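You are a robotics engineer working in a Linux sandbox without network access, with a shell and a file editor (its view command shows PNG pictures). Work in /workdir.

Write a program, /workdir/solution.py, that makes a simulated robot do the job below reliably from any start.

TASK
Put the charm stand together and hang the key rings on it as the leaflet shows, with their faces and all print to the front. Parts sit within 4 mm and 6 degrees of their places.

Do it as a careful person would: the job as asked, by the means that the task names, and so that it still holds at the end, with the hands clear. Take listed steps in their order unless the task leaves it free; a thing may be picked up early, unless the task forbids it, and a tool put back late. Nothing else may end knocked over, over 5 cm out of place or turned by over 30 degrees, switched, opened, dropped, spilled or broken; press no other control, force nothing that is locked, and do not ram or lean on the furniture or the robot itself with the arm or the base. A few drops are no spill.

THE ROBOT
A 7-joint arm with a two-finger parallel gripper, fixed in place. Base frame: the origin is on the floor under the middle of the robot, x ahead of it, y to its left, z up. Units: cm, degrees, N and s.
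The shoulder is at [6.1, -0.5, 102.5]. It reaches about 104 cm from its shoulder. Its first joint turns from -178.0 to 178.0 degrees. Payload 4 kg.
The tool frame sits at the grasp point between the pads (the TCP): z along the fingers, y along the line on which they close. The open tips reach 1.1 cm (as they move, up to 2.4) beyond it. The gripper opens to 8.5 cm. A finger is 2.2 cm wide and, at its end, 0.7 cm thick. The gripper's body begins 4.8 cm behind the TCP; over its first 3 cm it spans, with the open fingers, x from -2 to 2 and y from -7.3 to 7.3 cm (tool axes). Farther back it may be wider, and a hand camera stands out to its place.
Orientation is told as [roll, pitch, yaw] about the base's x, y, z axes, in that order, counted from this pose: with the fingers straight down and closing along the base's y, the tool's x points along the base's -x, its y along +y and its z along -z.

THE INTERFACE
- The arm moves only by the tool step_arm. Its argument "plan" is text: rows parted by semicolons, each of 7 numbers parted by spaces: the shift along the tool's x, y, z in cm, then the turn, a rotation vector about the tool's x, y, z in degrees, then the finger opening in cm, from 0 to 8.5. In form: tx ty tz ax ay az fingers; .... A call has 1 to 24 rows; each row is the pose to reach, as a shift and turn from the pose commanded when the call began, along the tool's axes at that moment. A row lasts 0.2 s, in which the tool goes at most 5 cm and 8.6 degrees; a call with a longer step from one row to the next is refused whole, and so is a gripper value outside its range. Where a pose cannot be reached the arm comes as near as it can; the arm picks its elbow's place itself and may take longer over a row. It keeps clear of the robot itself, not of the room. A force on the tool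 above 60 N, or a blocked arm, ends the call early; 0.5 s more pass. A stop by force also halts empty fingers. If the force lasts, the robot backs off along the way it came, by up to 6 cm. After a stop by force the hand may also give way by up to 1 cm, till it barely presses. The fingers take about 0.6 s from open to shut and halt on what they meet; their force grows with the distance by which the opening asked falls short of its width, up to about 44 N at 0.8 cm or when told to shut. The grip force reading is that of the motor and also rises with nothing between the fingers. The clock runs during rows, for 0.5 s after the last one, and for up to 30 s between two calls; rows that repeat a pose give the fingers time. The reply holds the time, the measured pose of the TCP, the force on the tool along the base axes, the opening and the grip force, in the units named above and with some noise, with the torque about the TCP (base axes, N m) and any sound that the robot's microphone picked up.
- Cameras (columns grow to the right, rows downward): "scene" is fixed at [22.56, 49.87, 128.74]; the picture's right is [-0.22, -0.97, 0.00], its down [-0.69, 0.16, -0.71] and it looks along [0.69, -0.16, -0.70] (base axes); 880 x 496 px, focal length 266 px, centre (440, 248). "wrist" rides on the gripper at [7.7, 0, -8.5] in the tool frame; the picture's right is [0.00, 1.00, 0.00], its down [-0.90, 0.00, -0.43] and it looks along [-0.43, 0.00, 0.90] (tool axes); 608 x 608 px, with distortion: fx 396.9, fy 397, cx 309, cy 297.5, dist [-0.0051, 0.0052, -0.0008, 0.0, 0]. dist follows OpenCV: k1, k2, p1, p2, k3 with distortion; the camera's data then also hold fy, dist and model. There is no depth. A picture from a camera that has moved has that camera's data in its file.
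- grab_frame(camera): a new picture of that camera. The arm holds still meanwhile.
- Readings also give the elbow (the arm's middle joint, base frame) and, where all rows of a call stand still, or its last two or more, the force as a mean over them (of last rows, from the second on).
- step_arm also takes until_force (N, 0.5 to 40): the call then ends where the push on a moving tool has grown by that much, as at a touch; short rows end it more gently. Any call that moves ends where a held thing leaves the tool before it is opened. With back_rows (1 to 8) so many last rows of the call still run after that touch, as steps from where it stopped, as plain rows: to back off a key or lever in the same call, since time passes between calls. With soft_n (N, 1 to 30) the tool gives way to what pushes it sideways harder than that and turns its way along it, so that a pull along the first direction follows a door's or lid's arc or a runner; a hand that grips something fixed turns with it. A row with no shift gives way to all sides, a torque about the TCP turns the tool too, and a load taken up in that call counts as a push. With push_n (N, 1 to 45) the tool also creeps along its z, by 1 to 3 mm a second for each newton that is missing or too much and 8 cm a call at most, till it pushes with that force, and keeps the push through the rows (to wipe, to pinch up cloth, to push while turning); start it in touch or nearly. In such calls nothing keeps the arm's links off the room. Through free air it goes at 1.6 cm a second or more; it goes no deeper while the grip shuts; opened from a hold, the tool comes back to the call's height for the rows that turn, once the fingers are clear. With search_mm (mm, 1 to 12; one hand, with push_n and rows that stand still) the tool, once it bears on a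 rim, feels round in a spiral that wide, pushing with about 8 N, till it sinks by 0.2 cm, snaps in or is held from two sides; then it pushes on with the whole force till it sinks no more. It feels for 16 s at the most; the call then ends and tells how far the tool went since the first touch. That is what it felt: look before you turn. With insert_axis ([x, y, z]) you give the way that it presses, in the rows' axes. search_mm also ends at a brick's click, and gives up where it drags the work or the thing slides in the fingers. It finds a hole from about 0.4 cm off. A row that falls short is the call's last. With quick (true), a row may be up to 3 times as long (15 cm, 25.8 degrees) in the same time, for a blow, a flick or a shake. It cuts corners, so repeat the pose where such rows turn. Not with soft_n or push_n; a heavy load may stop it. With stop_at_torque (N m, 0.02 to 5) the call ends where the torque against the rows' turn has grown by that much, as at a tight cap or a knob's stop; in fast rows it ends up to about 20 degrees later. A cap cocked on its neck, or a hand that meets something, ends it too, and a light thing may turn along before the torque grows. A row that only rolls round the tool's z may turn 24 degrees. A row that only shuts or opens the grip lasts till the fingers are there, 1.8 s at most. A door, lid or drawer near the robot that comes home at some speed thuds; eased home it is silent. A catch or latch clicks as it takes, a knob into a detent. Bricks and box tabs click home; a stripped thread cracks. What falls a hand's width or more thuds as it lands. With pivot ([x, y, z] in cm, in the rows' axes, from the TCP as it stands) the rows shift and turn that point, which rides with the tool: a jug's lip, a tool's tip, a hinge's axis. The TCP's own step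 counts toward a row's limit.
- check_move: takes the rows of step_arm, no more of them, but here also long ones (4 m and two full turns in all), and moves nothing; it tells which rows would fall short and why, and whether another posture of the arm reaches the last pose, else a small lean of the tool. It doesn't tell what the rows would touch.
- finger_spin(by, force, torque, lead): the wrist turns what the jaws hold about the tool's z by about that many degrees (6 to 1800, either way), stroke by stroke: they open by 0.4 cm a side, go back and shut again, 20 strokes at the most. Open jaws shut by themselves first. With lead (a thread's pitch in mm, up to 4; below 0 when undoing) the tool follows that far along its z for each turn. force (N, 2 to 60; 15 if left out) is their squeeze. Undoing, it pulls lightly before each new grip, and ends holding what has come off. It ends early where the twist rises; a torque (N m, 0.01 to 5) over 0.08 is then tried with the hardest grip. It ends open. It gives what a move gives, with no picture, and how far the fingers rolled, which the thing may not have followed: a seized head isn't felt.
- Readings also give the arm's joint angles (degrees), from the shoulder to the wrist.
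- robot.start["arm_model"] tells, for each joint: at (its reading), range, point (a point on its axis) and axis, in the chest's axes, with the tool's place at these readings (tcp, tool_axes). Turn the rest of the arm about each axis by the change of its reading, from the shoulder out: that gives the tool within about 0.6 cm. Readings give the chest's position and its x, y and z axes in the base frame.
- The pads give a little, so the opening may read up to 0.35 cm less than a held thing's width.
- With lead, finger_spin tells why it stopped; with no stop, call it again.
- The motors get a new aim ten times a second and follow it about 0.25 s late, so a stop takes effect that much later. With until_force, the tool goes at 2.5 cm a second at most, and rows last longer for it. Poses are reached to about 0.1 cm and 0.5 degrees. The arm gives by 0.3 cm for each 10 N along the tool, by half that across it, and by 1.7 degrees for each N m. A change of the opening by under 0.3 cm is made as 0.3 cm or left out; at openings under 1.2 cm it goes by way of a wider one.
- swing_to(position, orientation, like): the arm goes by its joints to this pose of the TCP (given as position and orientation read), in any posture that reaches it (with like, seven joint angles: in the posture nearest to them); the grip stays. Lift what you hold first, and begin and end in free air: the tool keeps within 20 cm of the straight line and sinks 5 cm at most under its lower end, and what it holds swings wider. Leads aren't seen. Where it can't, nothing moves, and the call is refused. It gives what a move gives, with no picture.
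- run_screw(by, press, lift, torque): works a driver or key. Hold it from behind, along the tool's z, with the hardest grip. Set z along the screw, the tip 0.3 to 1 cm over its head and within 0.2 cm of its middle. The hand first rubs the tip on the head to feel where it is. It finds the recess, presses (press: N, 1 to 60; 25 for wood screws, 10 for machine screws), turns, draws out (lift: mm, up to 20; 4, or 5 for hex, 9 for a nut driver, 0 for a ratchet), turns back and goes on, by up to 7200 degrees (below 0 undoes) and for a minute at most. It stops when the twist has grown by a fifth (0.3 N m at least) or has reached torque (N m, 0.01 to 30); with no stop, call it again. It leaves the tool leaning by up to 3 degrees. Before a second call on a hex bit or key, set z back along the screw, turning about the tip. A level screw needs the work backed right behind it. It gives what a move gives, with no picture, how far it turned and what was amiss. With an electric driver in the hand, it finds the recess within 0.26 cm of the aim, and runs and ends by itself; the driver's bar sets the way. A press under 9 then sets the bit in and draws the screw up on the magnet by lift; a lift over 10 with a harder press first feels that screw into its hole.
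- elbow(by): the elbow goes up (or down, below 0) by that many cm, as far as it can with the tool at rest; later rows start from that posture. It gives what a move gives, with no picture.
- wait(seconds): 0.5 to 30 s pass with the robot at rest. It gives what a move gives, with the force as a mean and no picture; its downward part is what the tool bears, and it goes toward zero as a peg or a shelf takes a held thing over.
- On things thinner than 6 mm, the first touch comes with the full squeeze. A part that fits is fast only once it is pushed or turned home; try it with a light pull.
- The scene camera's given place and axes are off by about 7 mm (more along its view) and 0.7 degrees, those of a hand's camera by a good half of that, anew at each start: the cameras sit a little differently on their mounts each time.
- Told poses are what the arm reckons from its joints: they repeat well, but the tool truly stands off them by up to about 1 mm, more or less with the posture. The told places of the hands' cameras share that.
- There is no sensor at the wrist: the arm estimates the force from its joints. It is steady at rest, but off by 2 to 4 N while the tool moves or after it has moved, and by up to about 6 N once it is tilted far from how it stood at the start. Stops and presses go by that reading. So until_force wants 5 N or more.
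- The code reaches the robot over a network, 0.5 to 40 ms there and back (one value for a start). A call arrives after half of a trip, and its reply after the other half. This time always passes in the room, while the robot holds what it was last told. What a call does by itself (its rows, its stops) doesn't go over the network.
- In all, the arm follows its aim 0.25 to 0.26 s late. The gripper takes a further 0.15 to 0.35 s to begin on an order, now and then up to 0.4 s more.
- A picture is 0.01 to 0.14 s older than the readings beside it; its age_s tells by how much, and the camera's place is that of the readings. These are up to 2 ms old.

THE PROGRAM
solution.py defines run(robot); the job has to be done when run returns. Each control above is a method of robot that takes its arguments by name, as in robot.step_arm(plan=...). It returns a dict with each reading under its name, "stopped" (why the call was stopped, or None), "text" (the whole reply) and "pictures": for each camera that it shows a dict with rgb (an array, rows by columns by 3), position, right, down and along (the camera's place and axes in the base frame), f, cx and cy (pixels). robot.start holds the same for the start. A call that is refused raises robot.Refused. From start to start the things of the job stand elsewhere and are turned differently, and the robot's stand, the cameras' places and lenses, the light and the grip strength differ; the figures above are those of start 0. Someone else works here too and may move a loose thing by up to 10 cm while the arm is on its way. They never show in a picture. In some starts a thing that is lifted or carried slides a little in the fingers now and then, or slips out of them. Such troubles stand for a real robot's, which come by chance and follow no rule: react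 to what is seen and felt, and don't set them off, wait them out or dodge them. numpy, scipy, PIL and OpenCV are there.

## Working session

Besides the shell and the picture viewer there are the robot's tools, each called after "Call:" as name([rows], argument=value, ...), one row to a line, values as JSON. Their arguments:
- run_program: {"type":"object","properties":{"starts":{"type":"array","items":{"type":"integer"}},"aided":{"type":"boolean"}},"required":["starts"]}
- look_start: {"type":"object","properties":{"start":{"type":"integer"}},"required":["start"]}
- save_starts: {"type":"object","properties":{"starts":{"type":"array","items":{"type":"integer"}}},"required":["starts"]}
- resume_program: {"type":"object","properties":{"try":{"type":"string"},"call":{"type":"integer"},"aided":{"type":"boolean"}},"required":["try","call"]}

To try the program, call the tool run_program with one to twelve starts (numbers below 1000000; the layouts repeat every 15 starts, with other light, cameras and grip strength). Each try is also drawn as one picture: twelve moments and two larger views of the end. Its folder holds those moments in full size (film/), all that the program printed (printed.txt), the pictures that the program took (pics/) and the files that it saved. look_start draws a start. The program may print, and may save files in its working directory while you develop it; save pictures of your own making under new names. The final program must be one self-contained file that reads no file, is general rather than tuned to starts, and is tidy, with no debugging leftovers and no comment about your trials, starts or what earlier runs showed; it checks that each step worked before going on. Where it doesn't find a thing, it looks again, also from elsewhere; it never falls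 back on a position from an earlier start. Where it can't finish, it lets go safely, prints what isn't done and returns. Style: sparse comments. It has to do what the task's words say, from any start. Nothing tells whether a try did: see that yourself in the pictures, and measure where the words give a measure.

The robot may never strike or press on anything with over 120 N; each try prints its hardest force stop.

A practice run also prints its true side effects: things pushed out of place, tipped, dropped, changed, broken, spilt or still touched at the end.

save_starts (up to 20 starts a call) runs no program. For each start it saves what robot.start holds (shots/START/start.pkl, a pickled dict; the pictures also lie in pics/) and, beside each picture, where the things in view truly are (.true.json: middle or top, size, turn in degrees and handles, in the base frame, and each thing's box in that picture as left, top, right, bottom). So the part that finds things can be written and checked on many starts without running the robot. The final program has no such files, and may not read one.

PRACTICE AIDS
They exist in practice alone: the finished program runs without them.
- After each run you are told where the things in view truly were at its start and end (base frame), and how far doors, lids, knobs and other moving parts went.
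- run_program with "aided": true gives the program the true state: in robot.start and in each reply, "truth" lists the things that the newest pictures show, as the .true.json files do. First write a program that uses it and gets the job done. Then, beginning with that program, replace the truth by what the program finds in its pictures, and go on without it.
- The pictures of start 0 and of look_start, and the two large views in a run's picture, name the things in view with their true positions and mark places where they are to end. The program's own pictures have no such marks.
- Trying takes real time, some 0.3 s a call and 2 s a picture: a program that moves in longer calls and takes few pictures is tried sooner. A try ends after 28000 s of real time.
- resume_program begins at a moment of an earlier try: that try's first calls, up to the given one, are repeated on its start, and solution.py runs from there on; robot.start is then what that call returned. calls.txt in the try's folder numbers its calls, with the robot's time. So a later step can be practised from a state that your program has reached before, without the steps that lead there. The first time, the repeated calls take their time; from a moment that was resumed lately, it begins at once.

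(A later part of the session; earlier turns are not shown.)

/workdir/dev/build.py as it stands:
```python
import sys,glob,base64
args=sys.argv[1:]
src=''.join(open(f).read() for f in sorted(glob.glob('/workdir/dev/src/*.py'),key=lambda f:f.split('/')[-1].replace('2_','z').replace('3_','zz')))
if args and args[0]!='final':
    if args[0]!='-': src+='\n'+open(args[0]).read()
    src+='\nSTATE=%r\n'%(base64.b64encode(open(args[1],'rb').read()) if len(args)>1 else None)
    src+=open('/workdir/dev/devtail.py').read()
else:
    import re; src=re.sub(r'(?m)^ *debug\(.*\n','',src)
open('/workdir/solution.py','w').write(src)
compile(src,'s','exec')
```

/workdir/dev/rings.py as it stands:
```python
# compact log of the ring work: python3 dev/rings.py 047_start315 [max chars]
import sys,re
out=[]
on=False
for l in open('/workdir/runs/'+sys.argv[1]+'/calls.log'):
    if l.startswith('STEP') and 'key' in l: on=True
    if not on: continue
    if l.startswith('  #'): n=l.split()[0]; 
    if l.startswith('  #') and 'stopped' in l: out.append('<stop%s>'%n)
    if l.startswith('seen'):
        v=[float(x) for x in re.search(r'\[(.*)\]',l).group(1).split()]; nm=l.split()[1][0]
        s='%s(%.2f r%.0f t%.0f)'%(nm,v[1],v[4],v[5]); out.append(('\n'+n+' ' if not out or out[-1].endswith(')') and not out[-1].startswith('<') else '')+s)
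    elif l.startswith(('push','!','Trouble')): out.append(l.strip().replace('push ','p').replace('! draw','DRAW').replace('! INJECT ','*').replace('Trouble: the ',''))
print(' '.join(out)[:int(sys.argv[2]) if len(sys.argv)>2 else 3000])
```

```bash
cd /workdir && ls dev dev/src && python3 dev/score.py 048 | tail -30
```

```text
dev:
bench.pkl
bench.py
build.py
c2_old.py
cm.py
data
dd.py
devtail.py
ed.py
ends.py
final046.py
go.sh
inject.py
leaf0.npy
leaflet0.npy
leaflet1.npy
leaflet10.npy
leaflet11.npy
leaflet12.npy
leaflet13.npy
leaflet14.npy
leaflet2.npy
leaflet3.npy
leaflet4.npy
leaflet5.npy
leaflet6.npy
leaflet7.npy
leaflet8.npy
leaflet9.npy
lg.py
lib0.py
m1.py
m10.py
m2.py
m3.py
m4.py
m5.py
m6.py
m7.py
m8.py
m9.py
meas0.py
mont.py
mount0.npy
mount0_fine.npy
mount1.npy
mount10.npy
mount11.npy
mount12.npy
mount13.npy
mount14.npy
mount2.npy
mount3.npy
mount4.npy
mount5.npy
mount6.npy
mount7.npy
mount8.npy
mount9.npy
replay.py
rings.py
rl.sh
s_a.log
s_b.log
score.py
sl.py
slips.py
src
src_ctx10
src_ctx11
src_ctx12
src_ctx13
src_ctx5
src_ctx6
src_ctx7
src_ctx8
survey0.pkl
survey1.pkl
surveys.pkl
synth.py
t1.py
t10.py
t100.py
t101.py
t102.py
t103.py
t104.py
t105.py
t106.py
t11.py
t110.py
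t111.py
t112.py
t113.py
t114.py
t115.py
t116.py
t117.py
t118.py
t119.py
t12.py
t120.py
t121.py
t122.py
t13.py
t2.py
t20.py
t21.py
t22.py
t23.py
t24.py
t25.py
t26.py
t27.py
t3.py
t30.py
t31.py
t32.py
t32b.py
t33.py
t4.py
t40.py
t41.py
t42.py
t43.py
t5.py
t50.py
t51.py
t6.py
t60.py
t61.py
t62.py
t63.py
t64.py
t65.py
t66.py
t67.py
t68.py
t69.py
t7.py
t70.py
t71.py
t72.py
t73.py
t74.py
t75.py
t76.py
t77.py
t78.py
t79.py
t8.py
t80.py
t81.py
t82.py
t83.py
t84.py
t85.py
t86.py
t9.py
t90.py
t91.py
t92.py
t93.py
t94.py
t95.py
t96.py
t97.py
t98.py
t99.py
world0.pkl
world1.pkl
world10.pkl
world11.pkl
world12.pkl
world13.pkl
world14.pkl
world2.pkl
world3.pkl
world4.pkl
world5.pkl
world6.pkl
world7.pkl
world8.pkl
world9.pkl
x1.py
x10.py
x11.py
x12.py
x2.py
x3.py
x4.py
x5.py
x6.py
x7.py
x8.py
x8b.py
x8s.py
x9.py
x9s.py
x_survey.py

dev/src:
a_geom.py
b_shapes.py
c2_find.py
c3_fallen.py
c_view.py
d_arm.py
e2_ways.py
e3_drag.py
e_world.py
f_job.py
048_start313    594 
048_start314    603 
048_start316    663 
048_start317    583 
```

```bash
cd /workdir && python3 dev/score.py 048 -v | tail -60; python3 dev/rings.py 048_start316 | tail -40; wc -l dev/src/*.py
```

```text
048_start313    594 orange cat -0.1 0.01 -0.05 -2.2 2; green cat -0.08 0.16 -0.05 -1.2 2; orange cat 0.08 -0.09 -0.05 -0.19 2; green cat 0.02 0 -0.05 -0.19 1; blue bear -0.04 -0.02 -0.05 -0.19 1; yellow bear -0.13 -0.07 -0.05 -0.19 2; blue bear 0.09 -0.04 -0.05 -0.19 2
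048_start314    603 orange cat -0.1 -0.07 -0.05 -2.2 1; green cat -0.1 0.13 -0.05 -1.2 1; orange cat -0.11 -0.08 -0.05 -0.17 1; green cat -0.06 -0.07 -0.05 -0.17 1; blue bear 0.01 0.08 -0.05 -2.2 1; yellow bear -0.09 -0.16 -0.05 -1.2 1; blue bear -0.14 0.24 -0.05 -1.2 2
048_start316    663 orange cat 0.05 0.21 -0.05 -1.2 1; green cat 0.01 0.01 -0.05 -0.17 1; orange cat 0.06 -0.08 -0.05 1.8 1; green cat 0.1 -0.16 -0.05 0.83 1; blue bear -0.02 0.09 -0.05 -1.2 0; yellow bear 0.05 -0.09 -0.05 -1.2 0; blue bear -0.03 -0.1 -0.05 0.83 2
048_start317    583 orange cat 0 -0.1 -0.05 0.18 1; green cat -0.02 -0.03 -0.05 -1.8 1; orange cat -0.01 -0.06 -0.05 0.18 1; green cat 0.01 -0.09 -0.05 1.2 1; blue bear 0.03 0.16 -0.05 0.18 1; yellow bear 0.05 0.13 -0.05 -2.8 0; blue bear -0.12 0.02 -0.05 -0.82 2

#209 o(-0.34 r1 t0) 
#227 g(-0.40 r2 t1) 
#245 o(-0.67 r-0 t3) 
#263 g(-0.25 r3 t1) 
#266 o(-0.35 r1 t-2) p-0.05 *side 0.44 o(-0.80 r2 t-7) p0.05 o(-0.14 r-3 t-5) p0.15 o(0.17 r2 t-1) 
#294 g(-0.42 r2 t-2) p-0.05 g(-0.20 r-2 t-4) p0.05 g(0.01 r2 t-0) 
#309 o(-0.73 r2 t1) p-0.05 *side 0.41 o(0.11 r2 t30) p0.16 o(0.11 r2 t18) p0.26 o(0.28 r-1 t4) DRAW o(-0.55 r-2 t6) p-0.2 o(-0.36 r3 t3) p-0.1 o(-0.16 r-2 t2) 
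#358 g(-0.24 r-0 t6) p-0.05 *deep 0.62 g(0.47 r-2 t5) p0.52 g(0.47 r-2 t2) DRAW <stop#374> g(0.64 r3 t11) p0.69 g(0.63 r3 t6) p0.79 g(0.71 r-2 t2) DRAW g(-0.53 r-2 t3) p-0.2 g(-0.26 r-1 t1) p-0.1 g(-0.12 r0 t0) 
#415 o(0.16 r-0 t-1) 
#418 g(0.00 r-1 t-1) 
#421 o(-0.17 r-2 t2) 
#424 g(-0.12 r-0 t0) 
#442 b(-0.43 r-1 t1) 
#460 y(-0.49 r-1 t0) 
#478 b(-0.49 r2 t-1) 
#496 y(-0.60 r1 t2) 
#499 o(0.14 r-2 t-1) 
#502 g(-0.03 r-2 t-0) 
#505 o(-0.18 r-2 t2) 
#508 g(-0.17 r-2 t0) 
#511 b(-0.48 r-2 t-2) p-0.05 *side 0.31 b(-0.57 r-2 t-1) p0.05 b(0.02 r2 t-1) 
#533 y(-0.47 r2 t-1) p-0.05 *deep 0.75 y(0.62 r1 t-4) DRAW y(-0.47 r1 t-6) p-0.2 y(-0.28 r1 t-2) p-0.1 y(-0.12 r1 t-2) 
#563 b(-0.52 r1 t-5) p-0.05 *side 0.4 <stop#571> b(0.50 r0 t-10) p0.55 b(0.53 r2 t-1) DRAW b(-0.58 r2 t-2) p-0.2 b(-0.25 r2 t-0) p-0.1 b(-0.09 r0 t0) 
#606 y(-0.67 r0 t1) p-0.05 *side -0.43 y(-0.72 r2 t0) p0.05 y(-0.16 r-2 t-6) p0.15 y(0.06 r2 t-1) 
#634 o(0.14 r-1 t-1) 
#637 g(-0.03 r-1 t-0) 
#640 o(-0.19 r-1 t2) 
#643 g(-0.19 r-1 t1) 
#646 b(-0.03 r0 t-1) 
#649 y(-0.12 r0 t-2) 
#652 b(-0.16 r2 t1) 
#655 y(0.07 r2 t-1)
   194 dev/src/a_geom.py
   208 dev/src/b_shapes.py
   171 dev/src/c2_find.py
   216 dev/src/c3_fallen.py
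   176 dev/src/c_view.py
   191 dev/src/d_arm.py
   219 dev/src/e2_ways.py
   105 dev/src/e3_drag.py
   146 dev/src/e_world.py
   711 dev/src/f_job.py
  2337 total
```

```bash
cd /workdir && cat dev/src/f_job.py
```

```text
# ---------------------------------------------------------------- the job

LOOKOUTS = [(55, 42, 124, 35), (30, 36, 122, 25), (30, 60, 126, 42), (8, 62, 126, 42), (0, 45, 122, 32)]
DETOURS = [(0, 0, 0, 0), (9, -5, 4, 3), (-9, 4, -3, -4)]
SLIPS = steps_grid(x=(-0.1, 0, 0.1), z=np.arange(-4, 0.6, 0.1), b=np.arange(-10, 10.1))
SWINGS = steps_grid(x=np.arange(-0.45, 0.5, 0.15), z=np.arange(-4, 0.6, 0.12), b=np.arange(-36, 37, 1.2))
TWISTS = steps_grid(y=np.arange(-0.9, 1.0, 0.1), b=np.arange(-7.5, 8, 2.5), c=np.arange(-30, 31, 3))
JOLTS = steps_grid(**dict.fromkeys('xyz', np.arange(-0.45, 0.5, 0.15)))
MISFITS = steps_grid(x=np.arange(-0.6, 0.7, 0.2), y=np.arange(-0.6, 0.7, 0.2), z=np.arange(0, 1.7, 0.2),
                     b=(-4, -2, 0, 2, 4))
SCANT, BRUSH = 0.03, -0.29
CHARM_COLOURS = ('orange', 'yellow', 'green', 'blue')


def lookout(azimuth, radius, height, tilt):
    return aim_eye(SHOULDER * (1, 1, 0) + heading(azimuth) * radius + Z * height, azimuth, tilt)


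class Job:
    def __init__(self, robot):
        self.arm, self.world = Arm(robot), World()
        add = self.world.add
        self.base = add('base', BASE)
        self.panel_block, self.board_block = add('panel holder', PANEL_BLOCK), add('rail holder', BOARD_BLOCK)
        self.tag_block, self.rack = add('tag holder', TAG_BLOCK), add('key ring holder', RACK)
        self.panels = [add('side panel', PANEL, T, self.panel_block) for T in PANEL_SEATS]
        self.boards = [add(name, shape, T, self.board_block) for name, shape, T in
                       zip(('rail', 'rail', 'header'), (RAIL, RAIL, HEADER), BOARD_SEATS)]
        self.tag = add('price tag', TAG, TAG_SEAT, self.tag_block)
        self.dishes = [add(colour + ' dish', DISH, colour=colour) for colour in ('pink', 'green')]
        self.charms = [add('key ring', CAT, shift(x, y, 0.4), self.rack) for x, y in RACK_SLOTS]
        self.leaflet = add('leaflet', LEAFLET)
        for colour in ('pink', 'teal'):
            add('pot', POT, colour=colour)
        self.sites = [self.base, self.panel_block, self.board_block, self.tag_block, self.rack]
        self.parts = [*self.panels, *self.boards, *self.dishes, self.tag, *self.charms]
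        self.load, self.way, self.held, self.home = None, None, None, None
        self.laying, self.stirred = False, False

    # ---- seeing

    def find(self, root, plan):
        shape, rest, yaws, where, others = self.world.whole(root), flat(0, 0, 0), range(0, 360, 3), 1.0, ()
        if root is self.leaflet:
            rest, yaws, where = LEAFLET_REST, range(-120, 0, 2), norm(plan.grid - SHOULDER[:2]) > 72
        elif root.colour:
            tint = plan.mean(TABLE + root.shape.P[0, 2], lambda v, uv: v.sample(uv, tinted(v, root.colour)))
            P = np.dstack([plan.grid, np.full(tint.shape, TABLE + 2)])
            others = self.world.solids([root])
            patch = cv2.blur(tint, (11, 11)) - 1.3 * cv2.blur(tint, (35, 35))
            yaws, where = [0], np.maximum(patch, 0) * (distances(others, P, 0) > 1)
        guesses = plan.guesses(shape, rest, yaws, 6, where)
        if root in (self.rack, self.tag_block):
            guesses = [T for T in both_ways(guesses) if T[:3, 1] @ (T[:3, 3] - SHOULDER) > 0]
        if root is self.leaflet:
            guesses = [T @ shift(x) for T in guesses for x in (-3, 0, 3)]
        return best_fit(plan.views, shape, guesses, {DISH: 0.38, POT: 0.3}.get(root.shape, 0.5), others)

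    def sort_charms(self, views):
        """Two key rings of each colour, told by the order of their hues."""
        hues, brow = [], steps_grid(x=(-1.4, -1.1, -0.8, 0.8, 1.1, 1.4), y=(-0.2, 0, 0.2), z=(2, 2.4, 2.8))[:, :3]
        for charm in self.charms:
            P = carry(charm.T, brow)
            colours = np.concatenate([v.sample(uv)[v.open_at(uv)] for v, uv in [(v, v.project(P)) for v in views]])
            hue, strength, _ = cv2.cvtColor(colours[None] / 255, cv2.COLOR_RGB2HSV)[0].T
            hues.append(np.median((hue[strength >= np.median(strength)] + 30) % 360))
        for rank, i in enumerate(np.argsort(hues)):
            self.charms[i].colour = CHARM_COLOURS[rank // 2]
            self.charms[i].name = self.charms[i].colour + ' key ring'
            self.charms[i].shape = BEAR if self.charms[i].colour in ('yellow', 'blue') else CAT
        debug('hues', np.round(hues), [c.colour for c in self.charms])

    def overview(self, attempt):
        """Pictures of the whole table, from other places at each attempt."""
        arm, views = self.arm, []
        if self.load is None:
            arm.grip = 8.5
        self.rise()
        arm.repose(self.perch(), 0)
        for spot in np.add(LOOKOUTS, DETOURS[attempt]) + np.multiply((0, 8, 8, 0), self.load is not None):
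            self.travel(raised(lookout(*spot), 0))
            views.append(arm.picture())
        return views

    def close_views(self, middle, distance, eyes):
        """Pictures from three sides, not those of the `eyes` so far, that show the most of what lies round `middle`."""
        solids, options, chosen = self.world.solids(), [], []
        around = middle + steps_grid(x=(-5, 0, 5), y=(-5, 0, 5), z=[1])[:, :3]
        for side, tilt, d in itertools.product(range(-45, 46, 15), (20, 35, 50, 65, 80), (distance, distance - 5)):
            back = -aim(middle, bearing(middle) + side, tilt)[:3, :3] @ LENS[:3, :3] @ (0, -0.2, 0.98)
            T = aim_eye(middle + d * back, bearing(middle) + side, tilt)
            reachable = reach_margin(T) > 1 and carry(T, -WRIST_BACK * Z)[0] > 0
            if reachable and clearance(solids, hand_balls(8.5), [T])[0] > 3:
                hidden = np.any([blocked(middle + d * back, around, *solid) for solid in solids], 0).mean()
                options.append((hidden + abs(side) / 500 + tilt / 300 + (d < distance) / 20, middle + d * back, T))
        for _ in range(min(3, len(options))):
            _, eye, T = min(options, key=lambda o: o[0] - min([0.5] + [norm(o[1] - e) / distance for e in eyes]))
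            eyes.append(eye)
            chosen.append(T)
        self.arm.grip, views = 8.5, []
        for T in sorted(chosen, key=lambda T: bearing(T[:3, 3])):
            with contextlib.suppress(Trouble):
                self.travel(T)
                views.append(self.arm.picture())
        return views

    def survey(self):
        arm = self.arm
        arm.move(raised(arm.T, 116))
        for attempt in range(len(DETOURS)):
            views = self.overview(attempt)
            if arm.lens is None:
                arm.mount, arm.lens = calibrate(views)
            if arm.lens is not None:
                self.take_stock(views, [t for t in self.world.things if t.parent is None])
                if all(t.known for t in self.sites + self.parts):
                    self.sort_charms(views)
                    for part in self.parts:
                        part.tint = tint_of(views, part.shape, part.T, self.world.solids([part]))
                    return arm.picture()
        raise Trouble('these were not found: ' + ', '.join(t.name for t in self.sites + self.dishes if not t.known))

    def take_stock(self, views, roots):
        plan = Plan(views)
        for root in roots:
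            T = self.find(root, plan)
            if T is not None:
                root.local, root.lost = T, False
            debug('found', root.name, None if T is None else (T[:3, 3].round(2), round(yaw_of(T), 1)))

    def seek(self):
        """Finds the things that aren't where they were; a holder that isn't found has lost its parts."""
        for attempt in range(len(DETOURS)):
            lost = [site for site in self.sites if site.lost]
            if lost:
                self.take_stock(self.overview(attempt), lost)
        if self.base.lost:
            raise Trouble('the base is not found')
        for part in self.parts:
            if part.parent in self.sites and part.parent.lost:
                self.lose(part)
        for site in self.sites:
            site.lost = False
        for part in self.parts:
            if part.lost and self.load is None:
                self.locate(part)

    def whereabouts(self, part):
        """Places to look for a part: where it was last, under that, and wherever else its colour shows."""
        likeliest, last = (carry(T, part.shape.middle) for T in (part.hints[0], part.T))
        if likeliest[2] > TABLE + 8:
            yield likeliest
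        yield from [np.r_[last[:2], TABLE + 1]] * 2
        plan, radius = Plan(self.overview(0)), part.shape.radius
        like = plan.mean(TABLE + 1, lambda v, uv: v.sample(uv, likeness(v, part.tint, radius / 2)))
        like = cv2.blur(like, (int(radius / plan.cell),) * 2) * (np.abs(norm(plan.grid - SHOULDER[:2]) - 66) < 28)
        for thing in self.parts:
            if thing.known:
                like *= box_distance(np.dstack([plan.grid, 0 * like + thing.T[2, 3]]), thing.T, thing.shape.boxes) > 2
        for _, xy in plan.peaks(like, 4, 14):
            yield np.r_[xy, TABLE + 1]

    def align(self, views, middle):
        """Makes the pictures agree with one another by the holders round `middle`."""
        world = self.world
        near = sorted(self.sites, key=lambda site: norm(site.T[:3, 3] - middle))[:3]
        frames = register(views, [(world.whole(site), site.T, world.solids(world.family(site))) for site in near])
        for site, T in zip(near, frames):
            site.local = T

    def locate(self, part):
        shape, world, eyes = part.shape, self.world, []
        for middle in self.whereabouts(part):
            views = self.close_views(middle, 24 + shape.radius, eyes)
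            if not views:
                continue
            self.align(views, middle)
            T = find_fallen(views, shape, part.tint, middle, [t for t in world.things if t.known], part.hints)
            if T is not None:
                part.local = T @ frame(R=turn(Z * -yaw_of(T) * T[2, 2] * (shape is DISH)))
                debug('located', part.name, carry(T, shape.middle).round(1), 'axes up', T[2, :3].round(2))
                part.lost, part.fallen, part.hints = False, True, []
                return
        part.lost, part.local = False, None
        raise Trouble('the %s is not found' % part.name)

    def lose(self, part, *hints):
        part.put(part.T)
        part.place, part.lost, part.hints = None, True, [*hints, part.T]

    def look(self, root):
        """Updates where a thing stands, with all that it carries."""
        view = self.arm.picture()
        others = self.world.solids([t for t in self.world.family(root) if not t.hung])
        axes = frame(carry(root.T, root.shape.middle * (root in self.parts)))
        if root.fallen:
            T, fit = hunt([view], root.shape, root.T, (0.05, 0.05, 0.03, 0.1, 0.1, 0.2), JOLTS, others, axes, 0.6)
        else:
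            shape = self.world.whole(root)
            T, fit = hunt([view], shape, root.T, (0.7, 0.7, 0.1, 0.1, 0.1, 2), NUDGES, others, axes, 0.58)
        debug('look', root.name, gap(root.T, T).round(2), round(fit.share, 2), round(fit.weakest, 2), fit.seen)
        share = fit.weakest if root in self.sites else fit.share
        if share < (0.28 if span([root.T, T])[-1] < 0.7 and not root.fallen else 0.5):
            root.lost = True
            if root in self.parts:
                self.lose(root)
            raise Trouble('the %s is not where it was' % root.name)
        root.local, root.lost = T, False
        return view

    def examine(self, part, views):
        """Updates how a part sits on what carries it; False if it isn't seen there."""
        if part.hung:
            part.local = part.place @ shift(y=-0.3)
            axes, spread, steps = part.T @ shift(z=CHARM_WEIGHT_Z), (0.1, 0.4, 0.03, 0.4, 5, 8), TWISTS
        else:
            axes, spread, steps = part.T @ frame(part.shape.middle), (0.3, 0.3, 0.3, 2, 2, 2), MISFITS
        T, fit = hunt(views, part.shape, part.T, spread, steps, self.world.solids([part]), axes, 0.8)
        debug('seen', part.name, (gap(part.T, T) if part.place is None else misfit(part.shape, self.base.T @ part.place, T)).round(2), round(fit.share, 2), fit.seen)
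        if fit.share > 0.55 and part.place is not None:
            part.put(T, self.base)
            if part.seated() and not part.hung:
                part.local = part.place
        return fit.share > 0.55

    def look_at_load(self, view):
        """Finds how the load sits in the fingers: it can slide and turn between the pads, mostly downwards."""
        part, expected = self.load, view.tool @ self.held
        pads = view.tool @ shift(z=tip_reach(view.width) - 1)
        across = np.cross(pads[:3, 1], Z - 0.01 * pads[:3, 2])
        across /= norm(across)
        axes = frame(pads[:3, 3], np.c_[across, pads[:3, 1], np.cross(across, pads[:3, 1])])
        T, fit, deepest = None, None, -4.1 if part in self.panels + self.boards else -1.7
        if part in self.boards:
            T, fit = settle([view], part.shape, expected, (0.08, 0.03, 0.15, 0.2, 0.4, 0.2), axes=axes)
        for slips in [SWINGS] if part in self.panels else [SLIPS, SWINGS]:
            if fit is None or fit.share < 0.6:
                T, fit = hunt([view.unmasked()], part.shape, expected, (0.08, 0.03, 0.4, 0.2, 1.5, 0.2),
                              slips[slips[:, 2] > deepest], (), axes)
        d = gap(axes, T @ inv(expected) @ axes)
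        debug('load', d.round(2), round(fit.share, 2), fit.seen, round(self.arm.width, 2))
        slid = norm(d[:3]) > 0.3 or abs(d[4]) > 2.5
        debug('! load unseen' if fit.share < (0.65 if slid else 0.55) else 'SLID') if slid or fit.share < 0.55 else 0
        if fit.share > (0.65 if slid else 0.55):
            part.local = inv(view.tool) @ T
            self.held = part.local if slid else self.held

    # ---- planning

    def steps(self):
        """The leaflet's steps: the parts that may be used, and the place."""
        steps = [(self.panels, place) for place in PANEL_PLACES[::-1]]
        steps += list(zip((self.boards[1::-1], self.boards[1::-1], self.boards[2:]), BOARD_PLACES))
        steps += [([dish], DISH_PLACES[dish.colour]) for dish in self.dishes] + [([self.tag], TAG_PLACE)]
        return steps + [([c for c in self.charms if c.colour == colour], place) for colour, place in CHARM_PLACES]

    def standing(self, parts):
        """Those that still wait where they stood; of the rails, only the one that is to go first."""
        return [p for p in parts if p.parent is not self.base and not p.fallen][:1 if parts[0].shape is RAIL else 2]

    def best_way(self, parts, place):
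        """The merit, the part and the way; the merit is below 0 if the hand can't do it."""
        best = -np.inf, None, None
        for part in parts:
            solids, options = self.world.solids([part]), list(ways(part.shape, place))
            if part.fallen or part in self.panels:
                options += further_ways(part.shape, place)
            for way in sorted(options, key=lambda way: way.cost):
< truncated lines 271-384 >
...then], 0.15)
        if not self.arm.move(*self.route(self.arm.T, goal, self.load), rest=3):
            raise Trouble('the arm was stopped on its way')

    # ---- the base

    def turn_base(self):
        """Slides the base round till its front is towards the robot and all its places can be reached."""
        for _ in range(6):
            slides = Slides(self.base.T, self.world.solids([self.base]))
            goals = list(slides.goals(6))
            worth = [self.prospect(slides.frame(goal)) - 0.05 * i for i, goal in enumerate(goals)]
            legs = slides.legs(goals[np.argmax(worth)]) if goals else []
            debug('slide', np.round(worth, 2), [len(p) for _, p in legs])
            if not legs or (abs(wrap(yaw_of(self.base.T) - yaw_of(legs[-1][1][-1]))) < 25
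                            and self.prospect(self.base.T) > max(worth) - 0.1):
                return
            self.slide(*legs[0])

    def slide(self, grasp, path):
        arm, base = self.arm, self.base
        arm.grip = WALL_OPENING
        hover = shift(z=5) @ grasp
        self.limber([path[0] @ hover] + [T @ grasp for T in path] + [path[-1] @ hover])
        self.travel(base.T @ hover)
        self.look(base)
        entry = shift(np.sign(grasp[0, 3]) * ((WALL_OPENING - WALL) / 2 - 0.13)) @ grasp
        arm.move(base.T @ shift(z=WALL_DEPTH + 0.8) @ entry, step=2)
        self.look(base)
        arm.move(base.T @ shift(z=WALL_DEPTH + 0.5) @ entry)
        arm.move(base.T @ entry, step=0.4, until_force=10)
        if gap(base.T, arm.T @ inv(entry))[2] < 0.3:
            arm.fingers(0)
            arm.picture()
            if abs(arm.width - WALL) < 0.4 and norm(gap(path[0], base.T)[:3]) < 1:
                arm.move(*[T @ grasp for T in path[1:]], step=1.0, angle=3)
                base.local = arm.T @ inv(grasp)
            arm.fingers(WALL + 0.4)
        arm.move(shift(z=5) @ arm.T, step=1.5)
        self.look(base)

    # ---- the parts

    def grip(self, part, way):
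        arm, planned = self.arm, part.T
        arm.grip = way.opening
        part.missed.append(way.take)
        self.travel(part.T @ way.standoff, *way.taking(part.T))
        view = self.look(part.root)
        if norm(gap(planned, part.T)[:3]) > 1:
            part.missed.pop()
            raise Trouble('the %s has moved' % part.name)
        standoff, _, take, _ = way.taking(part.T)
        arm.move(standoff, take, step=1.5, until_force=12)
        reached = span([arm.T, take])[-1] < 0.8
        if reached:
            arm.fingers(0)
        if not reached or abs(arm.width - way.width) > 0.45:
            arm.fingers(way.opening)
            arm.move(standoff, step=1.5)
            if part.parent is None or not self.examine(part, [view, arm.picture()]):
                self.lose(part)
            raise Trouble('the %s was not gripped' % part.name)
        d = gap(np.eye(4), inv(arm.T) @ part.T @ way.take)
        debug('held', d.round(2), arm.width)
        self.home = part.T
        part.parent, part.local, part.place, part.missed = arm, nudge(d * (1, 0, 1, 0, 1, 0)) @ inv(way.grasp), None, []
        self.load, self.held, self.way, arm.span = part, part.local, way, arm.width

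    def take(self, part, way, site, laying=False):
        taking, setting, self.laying = way.taking(part.T), way.setting(site.T), laying
        self.limber([*taking, *self.route(taking[-1], setting[0], part, way.grasp), *setting])
        self.grip(part, way)
        self.lift()

    def lift(self):
        arm, part = self.arm, self.load
        goal = part.T[2, 3] + 3.5
        for _ in range(3):
            if goal - part.T[2, 3] > 0.5:
                arm.move(shift(z=goal - part.T[2, 3]) @ arm.T, step=1.0, until_force=25)
                self.look_at_load(arm.picture())

    def holding(self, T, site=None):
        """The tool's frame that brings the load to T in the frame of a site, by default the base."""
        return (site or self.base).T @ T @ inv(self.load.local)

    def sight(self):
        self.look_at_load(self.look(self.base))

    def lower(self, part, way):
        """Lowers the part into its seat; where it catches, it is rocked about under a light pressure."""
        arm, place = self.arm, way.path[-1]

        def above(T):
            return gap(self.base.T @ T, part.T)[2]

        if above(way.path[2]) > -0.5:
            arm.move(self.holding(way.path[2]), step=0.7, until_force=8)
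        for T in [T for T in way.path[3:-1] if above(T) > -0.5] + [shift(z=-0.4) @ place]:
            sways, last = way.sways, np.inf
            while not arm.move(self.holding(T), step=0.4, angle=2, until_force=7, free=False):
                debug('off', gap(self.base.T @ place, part.T).round(2))
                stuck, last = above(T) > last - 0.4, above(T)
                if above(place) < (way.doubt if stuck else 0.35):
                    return True
                sways = sways[1:] if stuck else way.sways
                if not sways:
                    return False
                arm.rows([self.holding(shift(z=last - 0.15) @ T @ nudge(d)) for d in sways[0]], free=False)
        debug('off free', gap(self.base.T @ place, part.T).round(2))
        with contextlib.suppress(Trouble):
            self.look(self.base)
            return norm(gap(self.base.T @ place, part.T)[:2]) < 1
        return False

    def insert(self, part, way):
        if part in self.charms:
            return all(self.arm.move(self.holding(T), step=0.8, until_force=8) for T in way.path[2:])
        return self.lower(part, way)

    def deliver(self, part, way):
        arm = self.arm
        self.travel(*map(self.holding, way.path))
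        self.sight()
        for _ in range(3):
            arm.move(self.holding(way.path[1]), step=1.0)
            self.sight()
            if self.insert(part, way):
                return
            debug('! again')
        arm.move(self.holding(way.path[1]), step=1.0)
        raise Trouble('the %s does not go in' % part.name)

    def release(self, parent, local):
        arm, part = self.arm, self.load
        part.parent, part.local, self.load, arm.span = parent, local, None, 0
        arm.fingers(self.way.release)
        arm.move(arm.T @ shift(z=-STANDOFF), step=1.5)

    def lay_anew(self, part, way, site, lying):
        """Lays a fallen part down where, and so that, it is better to take."""
        arm = self.arm
        debug('RELAY', part.name, way.width, carry(way.grasp, Z * 2).round(1), way.grasp[:3, 2].round(2), lying[:3, 1:3].T.round(1).tolist())
        way.release = way.opening
        self.take(part, way, site, laying=True)
        self.travel(*[self.holding(T, site) for T in way.path])
        self.look_at_load(arm.picture())
        arm.move(*[self.holding(T, site) for T in way.path[1:3]], step=1.0, until_force=10)
        arm.move(self.holding(way.path[-1], site), step=0.5, until_force=6)
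        self.release(site, lying)
        self.lose(part)
        self.locate(part)

    def fetch(self, parts, place):
        """Takes one of the parts, a fallen one first, in a way that suits the place."""
        for _ in range(5):
            free = [p for p in parts if p.place is None and p.known]
            if not free:
                raise Trouble('there is no %s for it' % parts[0].name)
            standing = self.standing(free)
            merit, part, way = self.best_way([p for p in free if p.fallen] or standing, place)
            if part.fallen and merit < SCANT:
                site = self.base if part in self.panels + self.boards else self.panel_block
                rest_merit, rest_way, lying = self.best_rest(part, site)
                debug('rest', round(rest_merit, 2))
                if rest_merit > (SCANT if standing else max(merit, BRUSH)):
                    self.lay_anew(part, rest_way, site, lying)
                    continue
                if standing:
                    merit, part, way = self.best_way(standing, place)
            if merit < (BRUSH if part.fallen else 3 * BRUSH):
                if part.fallen:
                    self.lose(part)
                raise Trouble('the %s is where the hand cannot take it' % part.name)
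            debug('STEP', part.name, round(merit, 2), 'tilt', round(np.degrees(np.arccos(-way.grasp[2, 2]))), way.width, round(way.cost, 1))
            self.take(part, way, self.base)
            for other in free:
                if other.fallen and other is not part:
                    self.lose(other)
            return
        raise Trouble('the %s does not come to lie right' % parts[0].name)

    def assemble(self, parts, place):
        """One step of the leaflet."""
        part = next((p for p in parts if p.place is place), None)
        again = part is not None
        if again:
            _, part, way = self.best_way([part], place)
            self.grip(part, way)
            self.insert(part, way)
        else:
            if self.load is None:
                self.fetch(parts, place)
            part = self.load
            self.deliver(part, self.way)
        part.place, part.fallen = place, False
        self.release(self.base, place)
        self.check(part, self.look(self.base))
        if not (part.hung or part.seated(0.7 if again else 0.4)):
            raise Trouble('the %s is not quite in its place' % part.name)

    def check(self, part, view):
        """Finds how a part sits in its place, if need be with a second look."""
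        seen_from = inv(self.base.T) @ view.cam
        if self.examine(part, [view]) and (part.hung or part.seated()):
            return
        self.travel(self.viewpoint(part))
        views, part.local = [self.look(self.base), view], part.place
        view.remount(inv(view.told) @ self.base.T @ seen_from)
        if not (self.examine(part, views) or self.examine(part, views[:1])):
            self.lose(part)
            raise Trouble('the %s is not in its place' % part.name)

    def viewpoint(self, part):
        p = carry(part.place, part.shape.middle)
        return self.base.T @ aim_eye(np.array([0.5 * p[0], -22, 0.7 * p[2] + 20]), 90, 62)

    def push_ring(self, place, depth):
        """Two finger tips astride the peg push the ring along it, which also squares it."""
        stops = [self.base.T @ place @ shift(y=y) @ RING_PUSH for y in (-1.3, depth, depth - 0.6)]
        self.arm.move(stops[0], step=1.0, until_force=8)
        self.arm.move(stops[1], step=0.2, until_force=8)
        self.arm.move(stops[2], step=0.2, rest=0)

    def draw_ring(self, place, depth):
        """Takes a ring that hangs square by its sides, which centres it on the peg, and draws it to the front."""
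        arm = self.arm
        before, at, lifted, drawn, clear = (self.base.T @ place @ shift(y=y, z=z) @ RING_PINCH for y, z in
                                            ((-1.8, 0), (min(depth, 0.8), 0), (depth, 0.08), (-0.5, 0.08), (-1.8, 0)))
        arm.grip = RING_WIDTH + 1.3
        if arm.move(before, step=1.0, until_force=8):
            arm.move(at, step=0.4, until_force=8)
            arm.fingers(RING_WIDTH - 0.2)
            arm.move(lifted, drawn, step=0.2, until_force=8)
            arm.fingers(RING_WIDTH + 1.3)
        arm.move(clear, step=0.6, rest=0)

    def straighten(self, charm, place):
        """Brings a key ring to its place along the peg, square and upright."""
        depth = -0.15
        if not charm.hung:
            self.assemble([charm], place)
        for _ in range(12):
            self.arm.grip = FORK
            self.travel(self.base.T @ place @ shift(y=-3.5) @ RING_PUSH)
            self.check(charm, self.look(self.base))
            _, y, _, _, roll, twist = misfit(charm.shape, place, charm.local)
            if -0.25 < y < 0.18 and abs(twist) < 3.3 and abs(roll) < 4:
                return
            self.stirred = True
            if abs(twist) < 5 and (y > 0.18 or abs(roll) > 4):
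                debug('! draw')
                self.draw_ring(place, y)
                depth = -0.3
            else:
                depth = min(max(depth + 0.1, y + 0.05), 1.0)
                debug('push', round(depth, 2))
                self.push_ring(place, depth)
        raise Trouble('the %s does not hang square' % charm.name)

    def tidy(self, places):
        """Goes over the key rings that hang in these places till none needs a touch, as one may stir the next."""
        charms = [(charm, place) for place in places for charm in self.charms if charm.place is place]
        for _ in range(4):
            self.stirred = False
            charms = [(charm, place) for charm, place in charms if self.persist(self.straighten, charm, place)]
            if not self.stirred:
                return

    # ---- the whole

    def let_go(self):
        """Sets the load down where it came from or, failing that, on what lies below."""
        arm, part = self.arm, self.load
        if part is None:
            return
        with contextlib.suppress(Trouble):
            self.travel(shift(z=4) @ self.home @ inv(part.local))
        with contextlib.suppress(Trouble):
            arm.move(shift(z=TABLE - carry(part.T, part.shape.outline)[:, 2].min()) @ arm.T, step=0.6, until_force=6)
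        self.release(None, part.T)
        self.lose(part, self.home)

    def persist(self, step, *args):
        """Does a step; where it goes wrong, looks for what is lost and tries again. False if it stays undone."""
        arm = self.arm
        for attempt in range(7):
            try:
                self.seek()
                step(*args)
                return True
            except (Trouble, arm.robot.Refused) as trouble:
                print('Trouble: %s.' % trouble)
            if arm.slipped:
                part, self.load, arm.span = self.load, None, 0
                debug('! DROP', part.name, part.T[:3, 3].round(1))
                self.lose(part, self.home)
                arm.move(arm.T @ shift(z=-5), shift(z=5) @ arm.T @ shift(z=-5), step=1.5, until_force=15)
            elif attempt in (3, 6) or self.laying:
                self.let_go()
        return False

    def build(self):
        self.survey()
        self.persist(self.turn_base)
        pegs = []
        for parts, place in self.steps():
            if not self.persist(self.assemble, parts, place) and parts[0].shape in (PANEL, RAIL):
                return
            if parts[0] in self.charms:
                pegs.append(place)
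                if len(pegs) % len(PEGS) == 0:
                    self.tidy(pegs)

    def report(self):
        undone = [part.name for part in self.parts if part.place is None or not part.seated(0.5)]
        print('Not in place: ' + ', '.join(undone) if undone else 'The stand is built and the key rings are hung.')


def run(robot):
    job = Job(robot)
    for stage in (job.build, job.let_go, job.rise):
        try:
            stage()
        except Exception as trouble:
            print('Stopped: %s.' % trouble)
    job.report()
```

```bash
cd /workdir
python3 dev/build.py final && wc -l solution.py && awk 'length>120' solution.py | head; grep -n "debug\|truth\|open(" solution.py | head; python3 -c "import ast;ast.parse(open('solution.py').read())"; python3 -m pyflakes solution.py 2>/dev/null | head; cp solution.py dev/final049.py; head -30 solution.py
```

```text
2314 solution.py
1365:    def room_to_open(self, site, solids):
1910:                    merit = way.merit(min(room, way.room_to_set(site.T, solids), way.room_to_open(site.T, solids)))
"""Builds the charm stand of the leaflet and hangs the key rings on it. Units: cm, degrees, N."""
import contextlib
import copy
import itertools

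import cv2
import numpy as np
from scipy import fft, ndimage, sparse
from scipy.sparse.csgraph import dijkstra
from scipy.spatial import ConvexHull, KDTree
from scipy.spatial.transform import Rotation

X, Y, Z = np.eye(3)
TABLE = 74.0


class Trouble(Exception):
    """A step that can't be done."""


# ---------------------------------------------------------------- frames

def turn(vector):
    return cv2.Rodrigues(np.radians(np.asarray(vector, float)))[0]


def turn_of(R):
    return Rotation.from_matrix(R[:3, :3]).as_rotvec(degrees=True)
```

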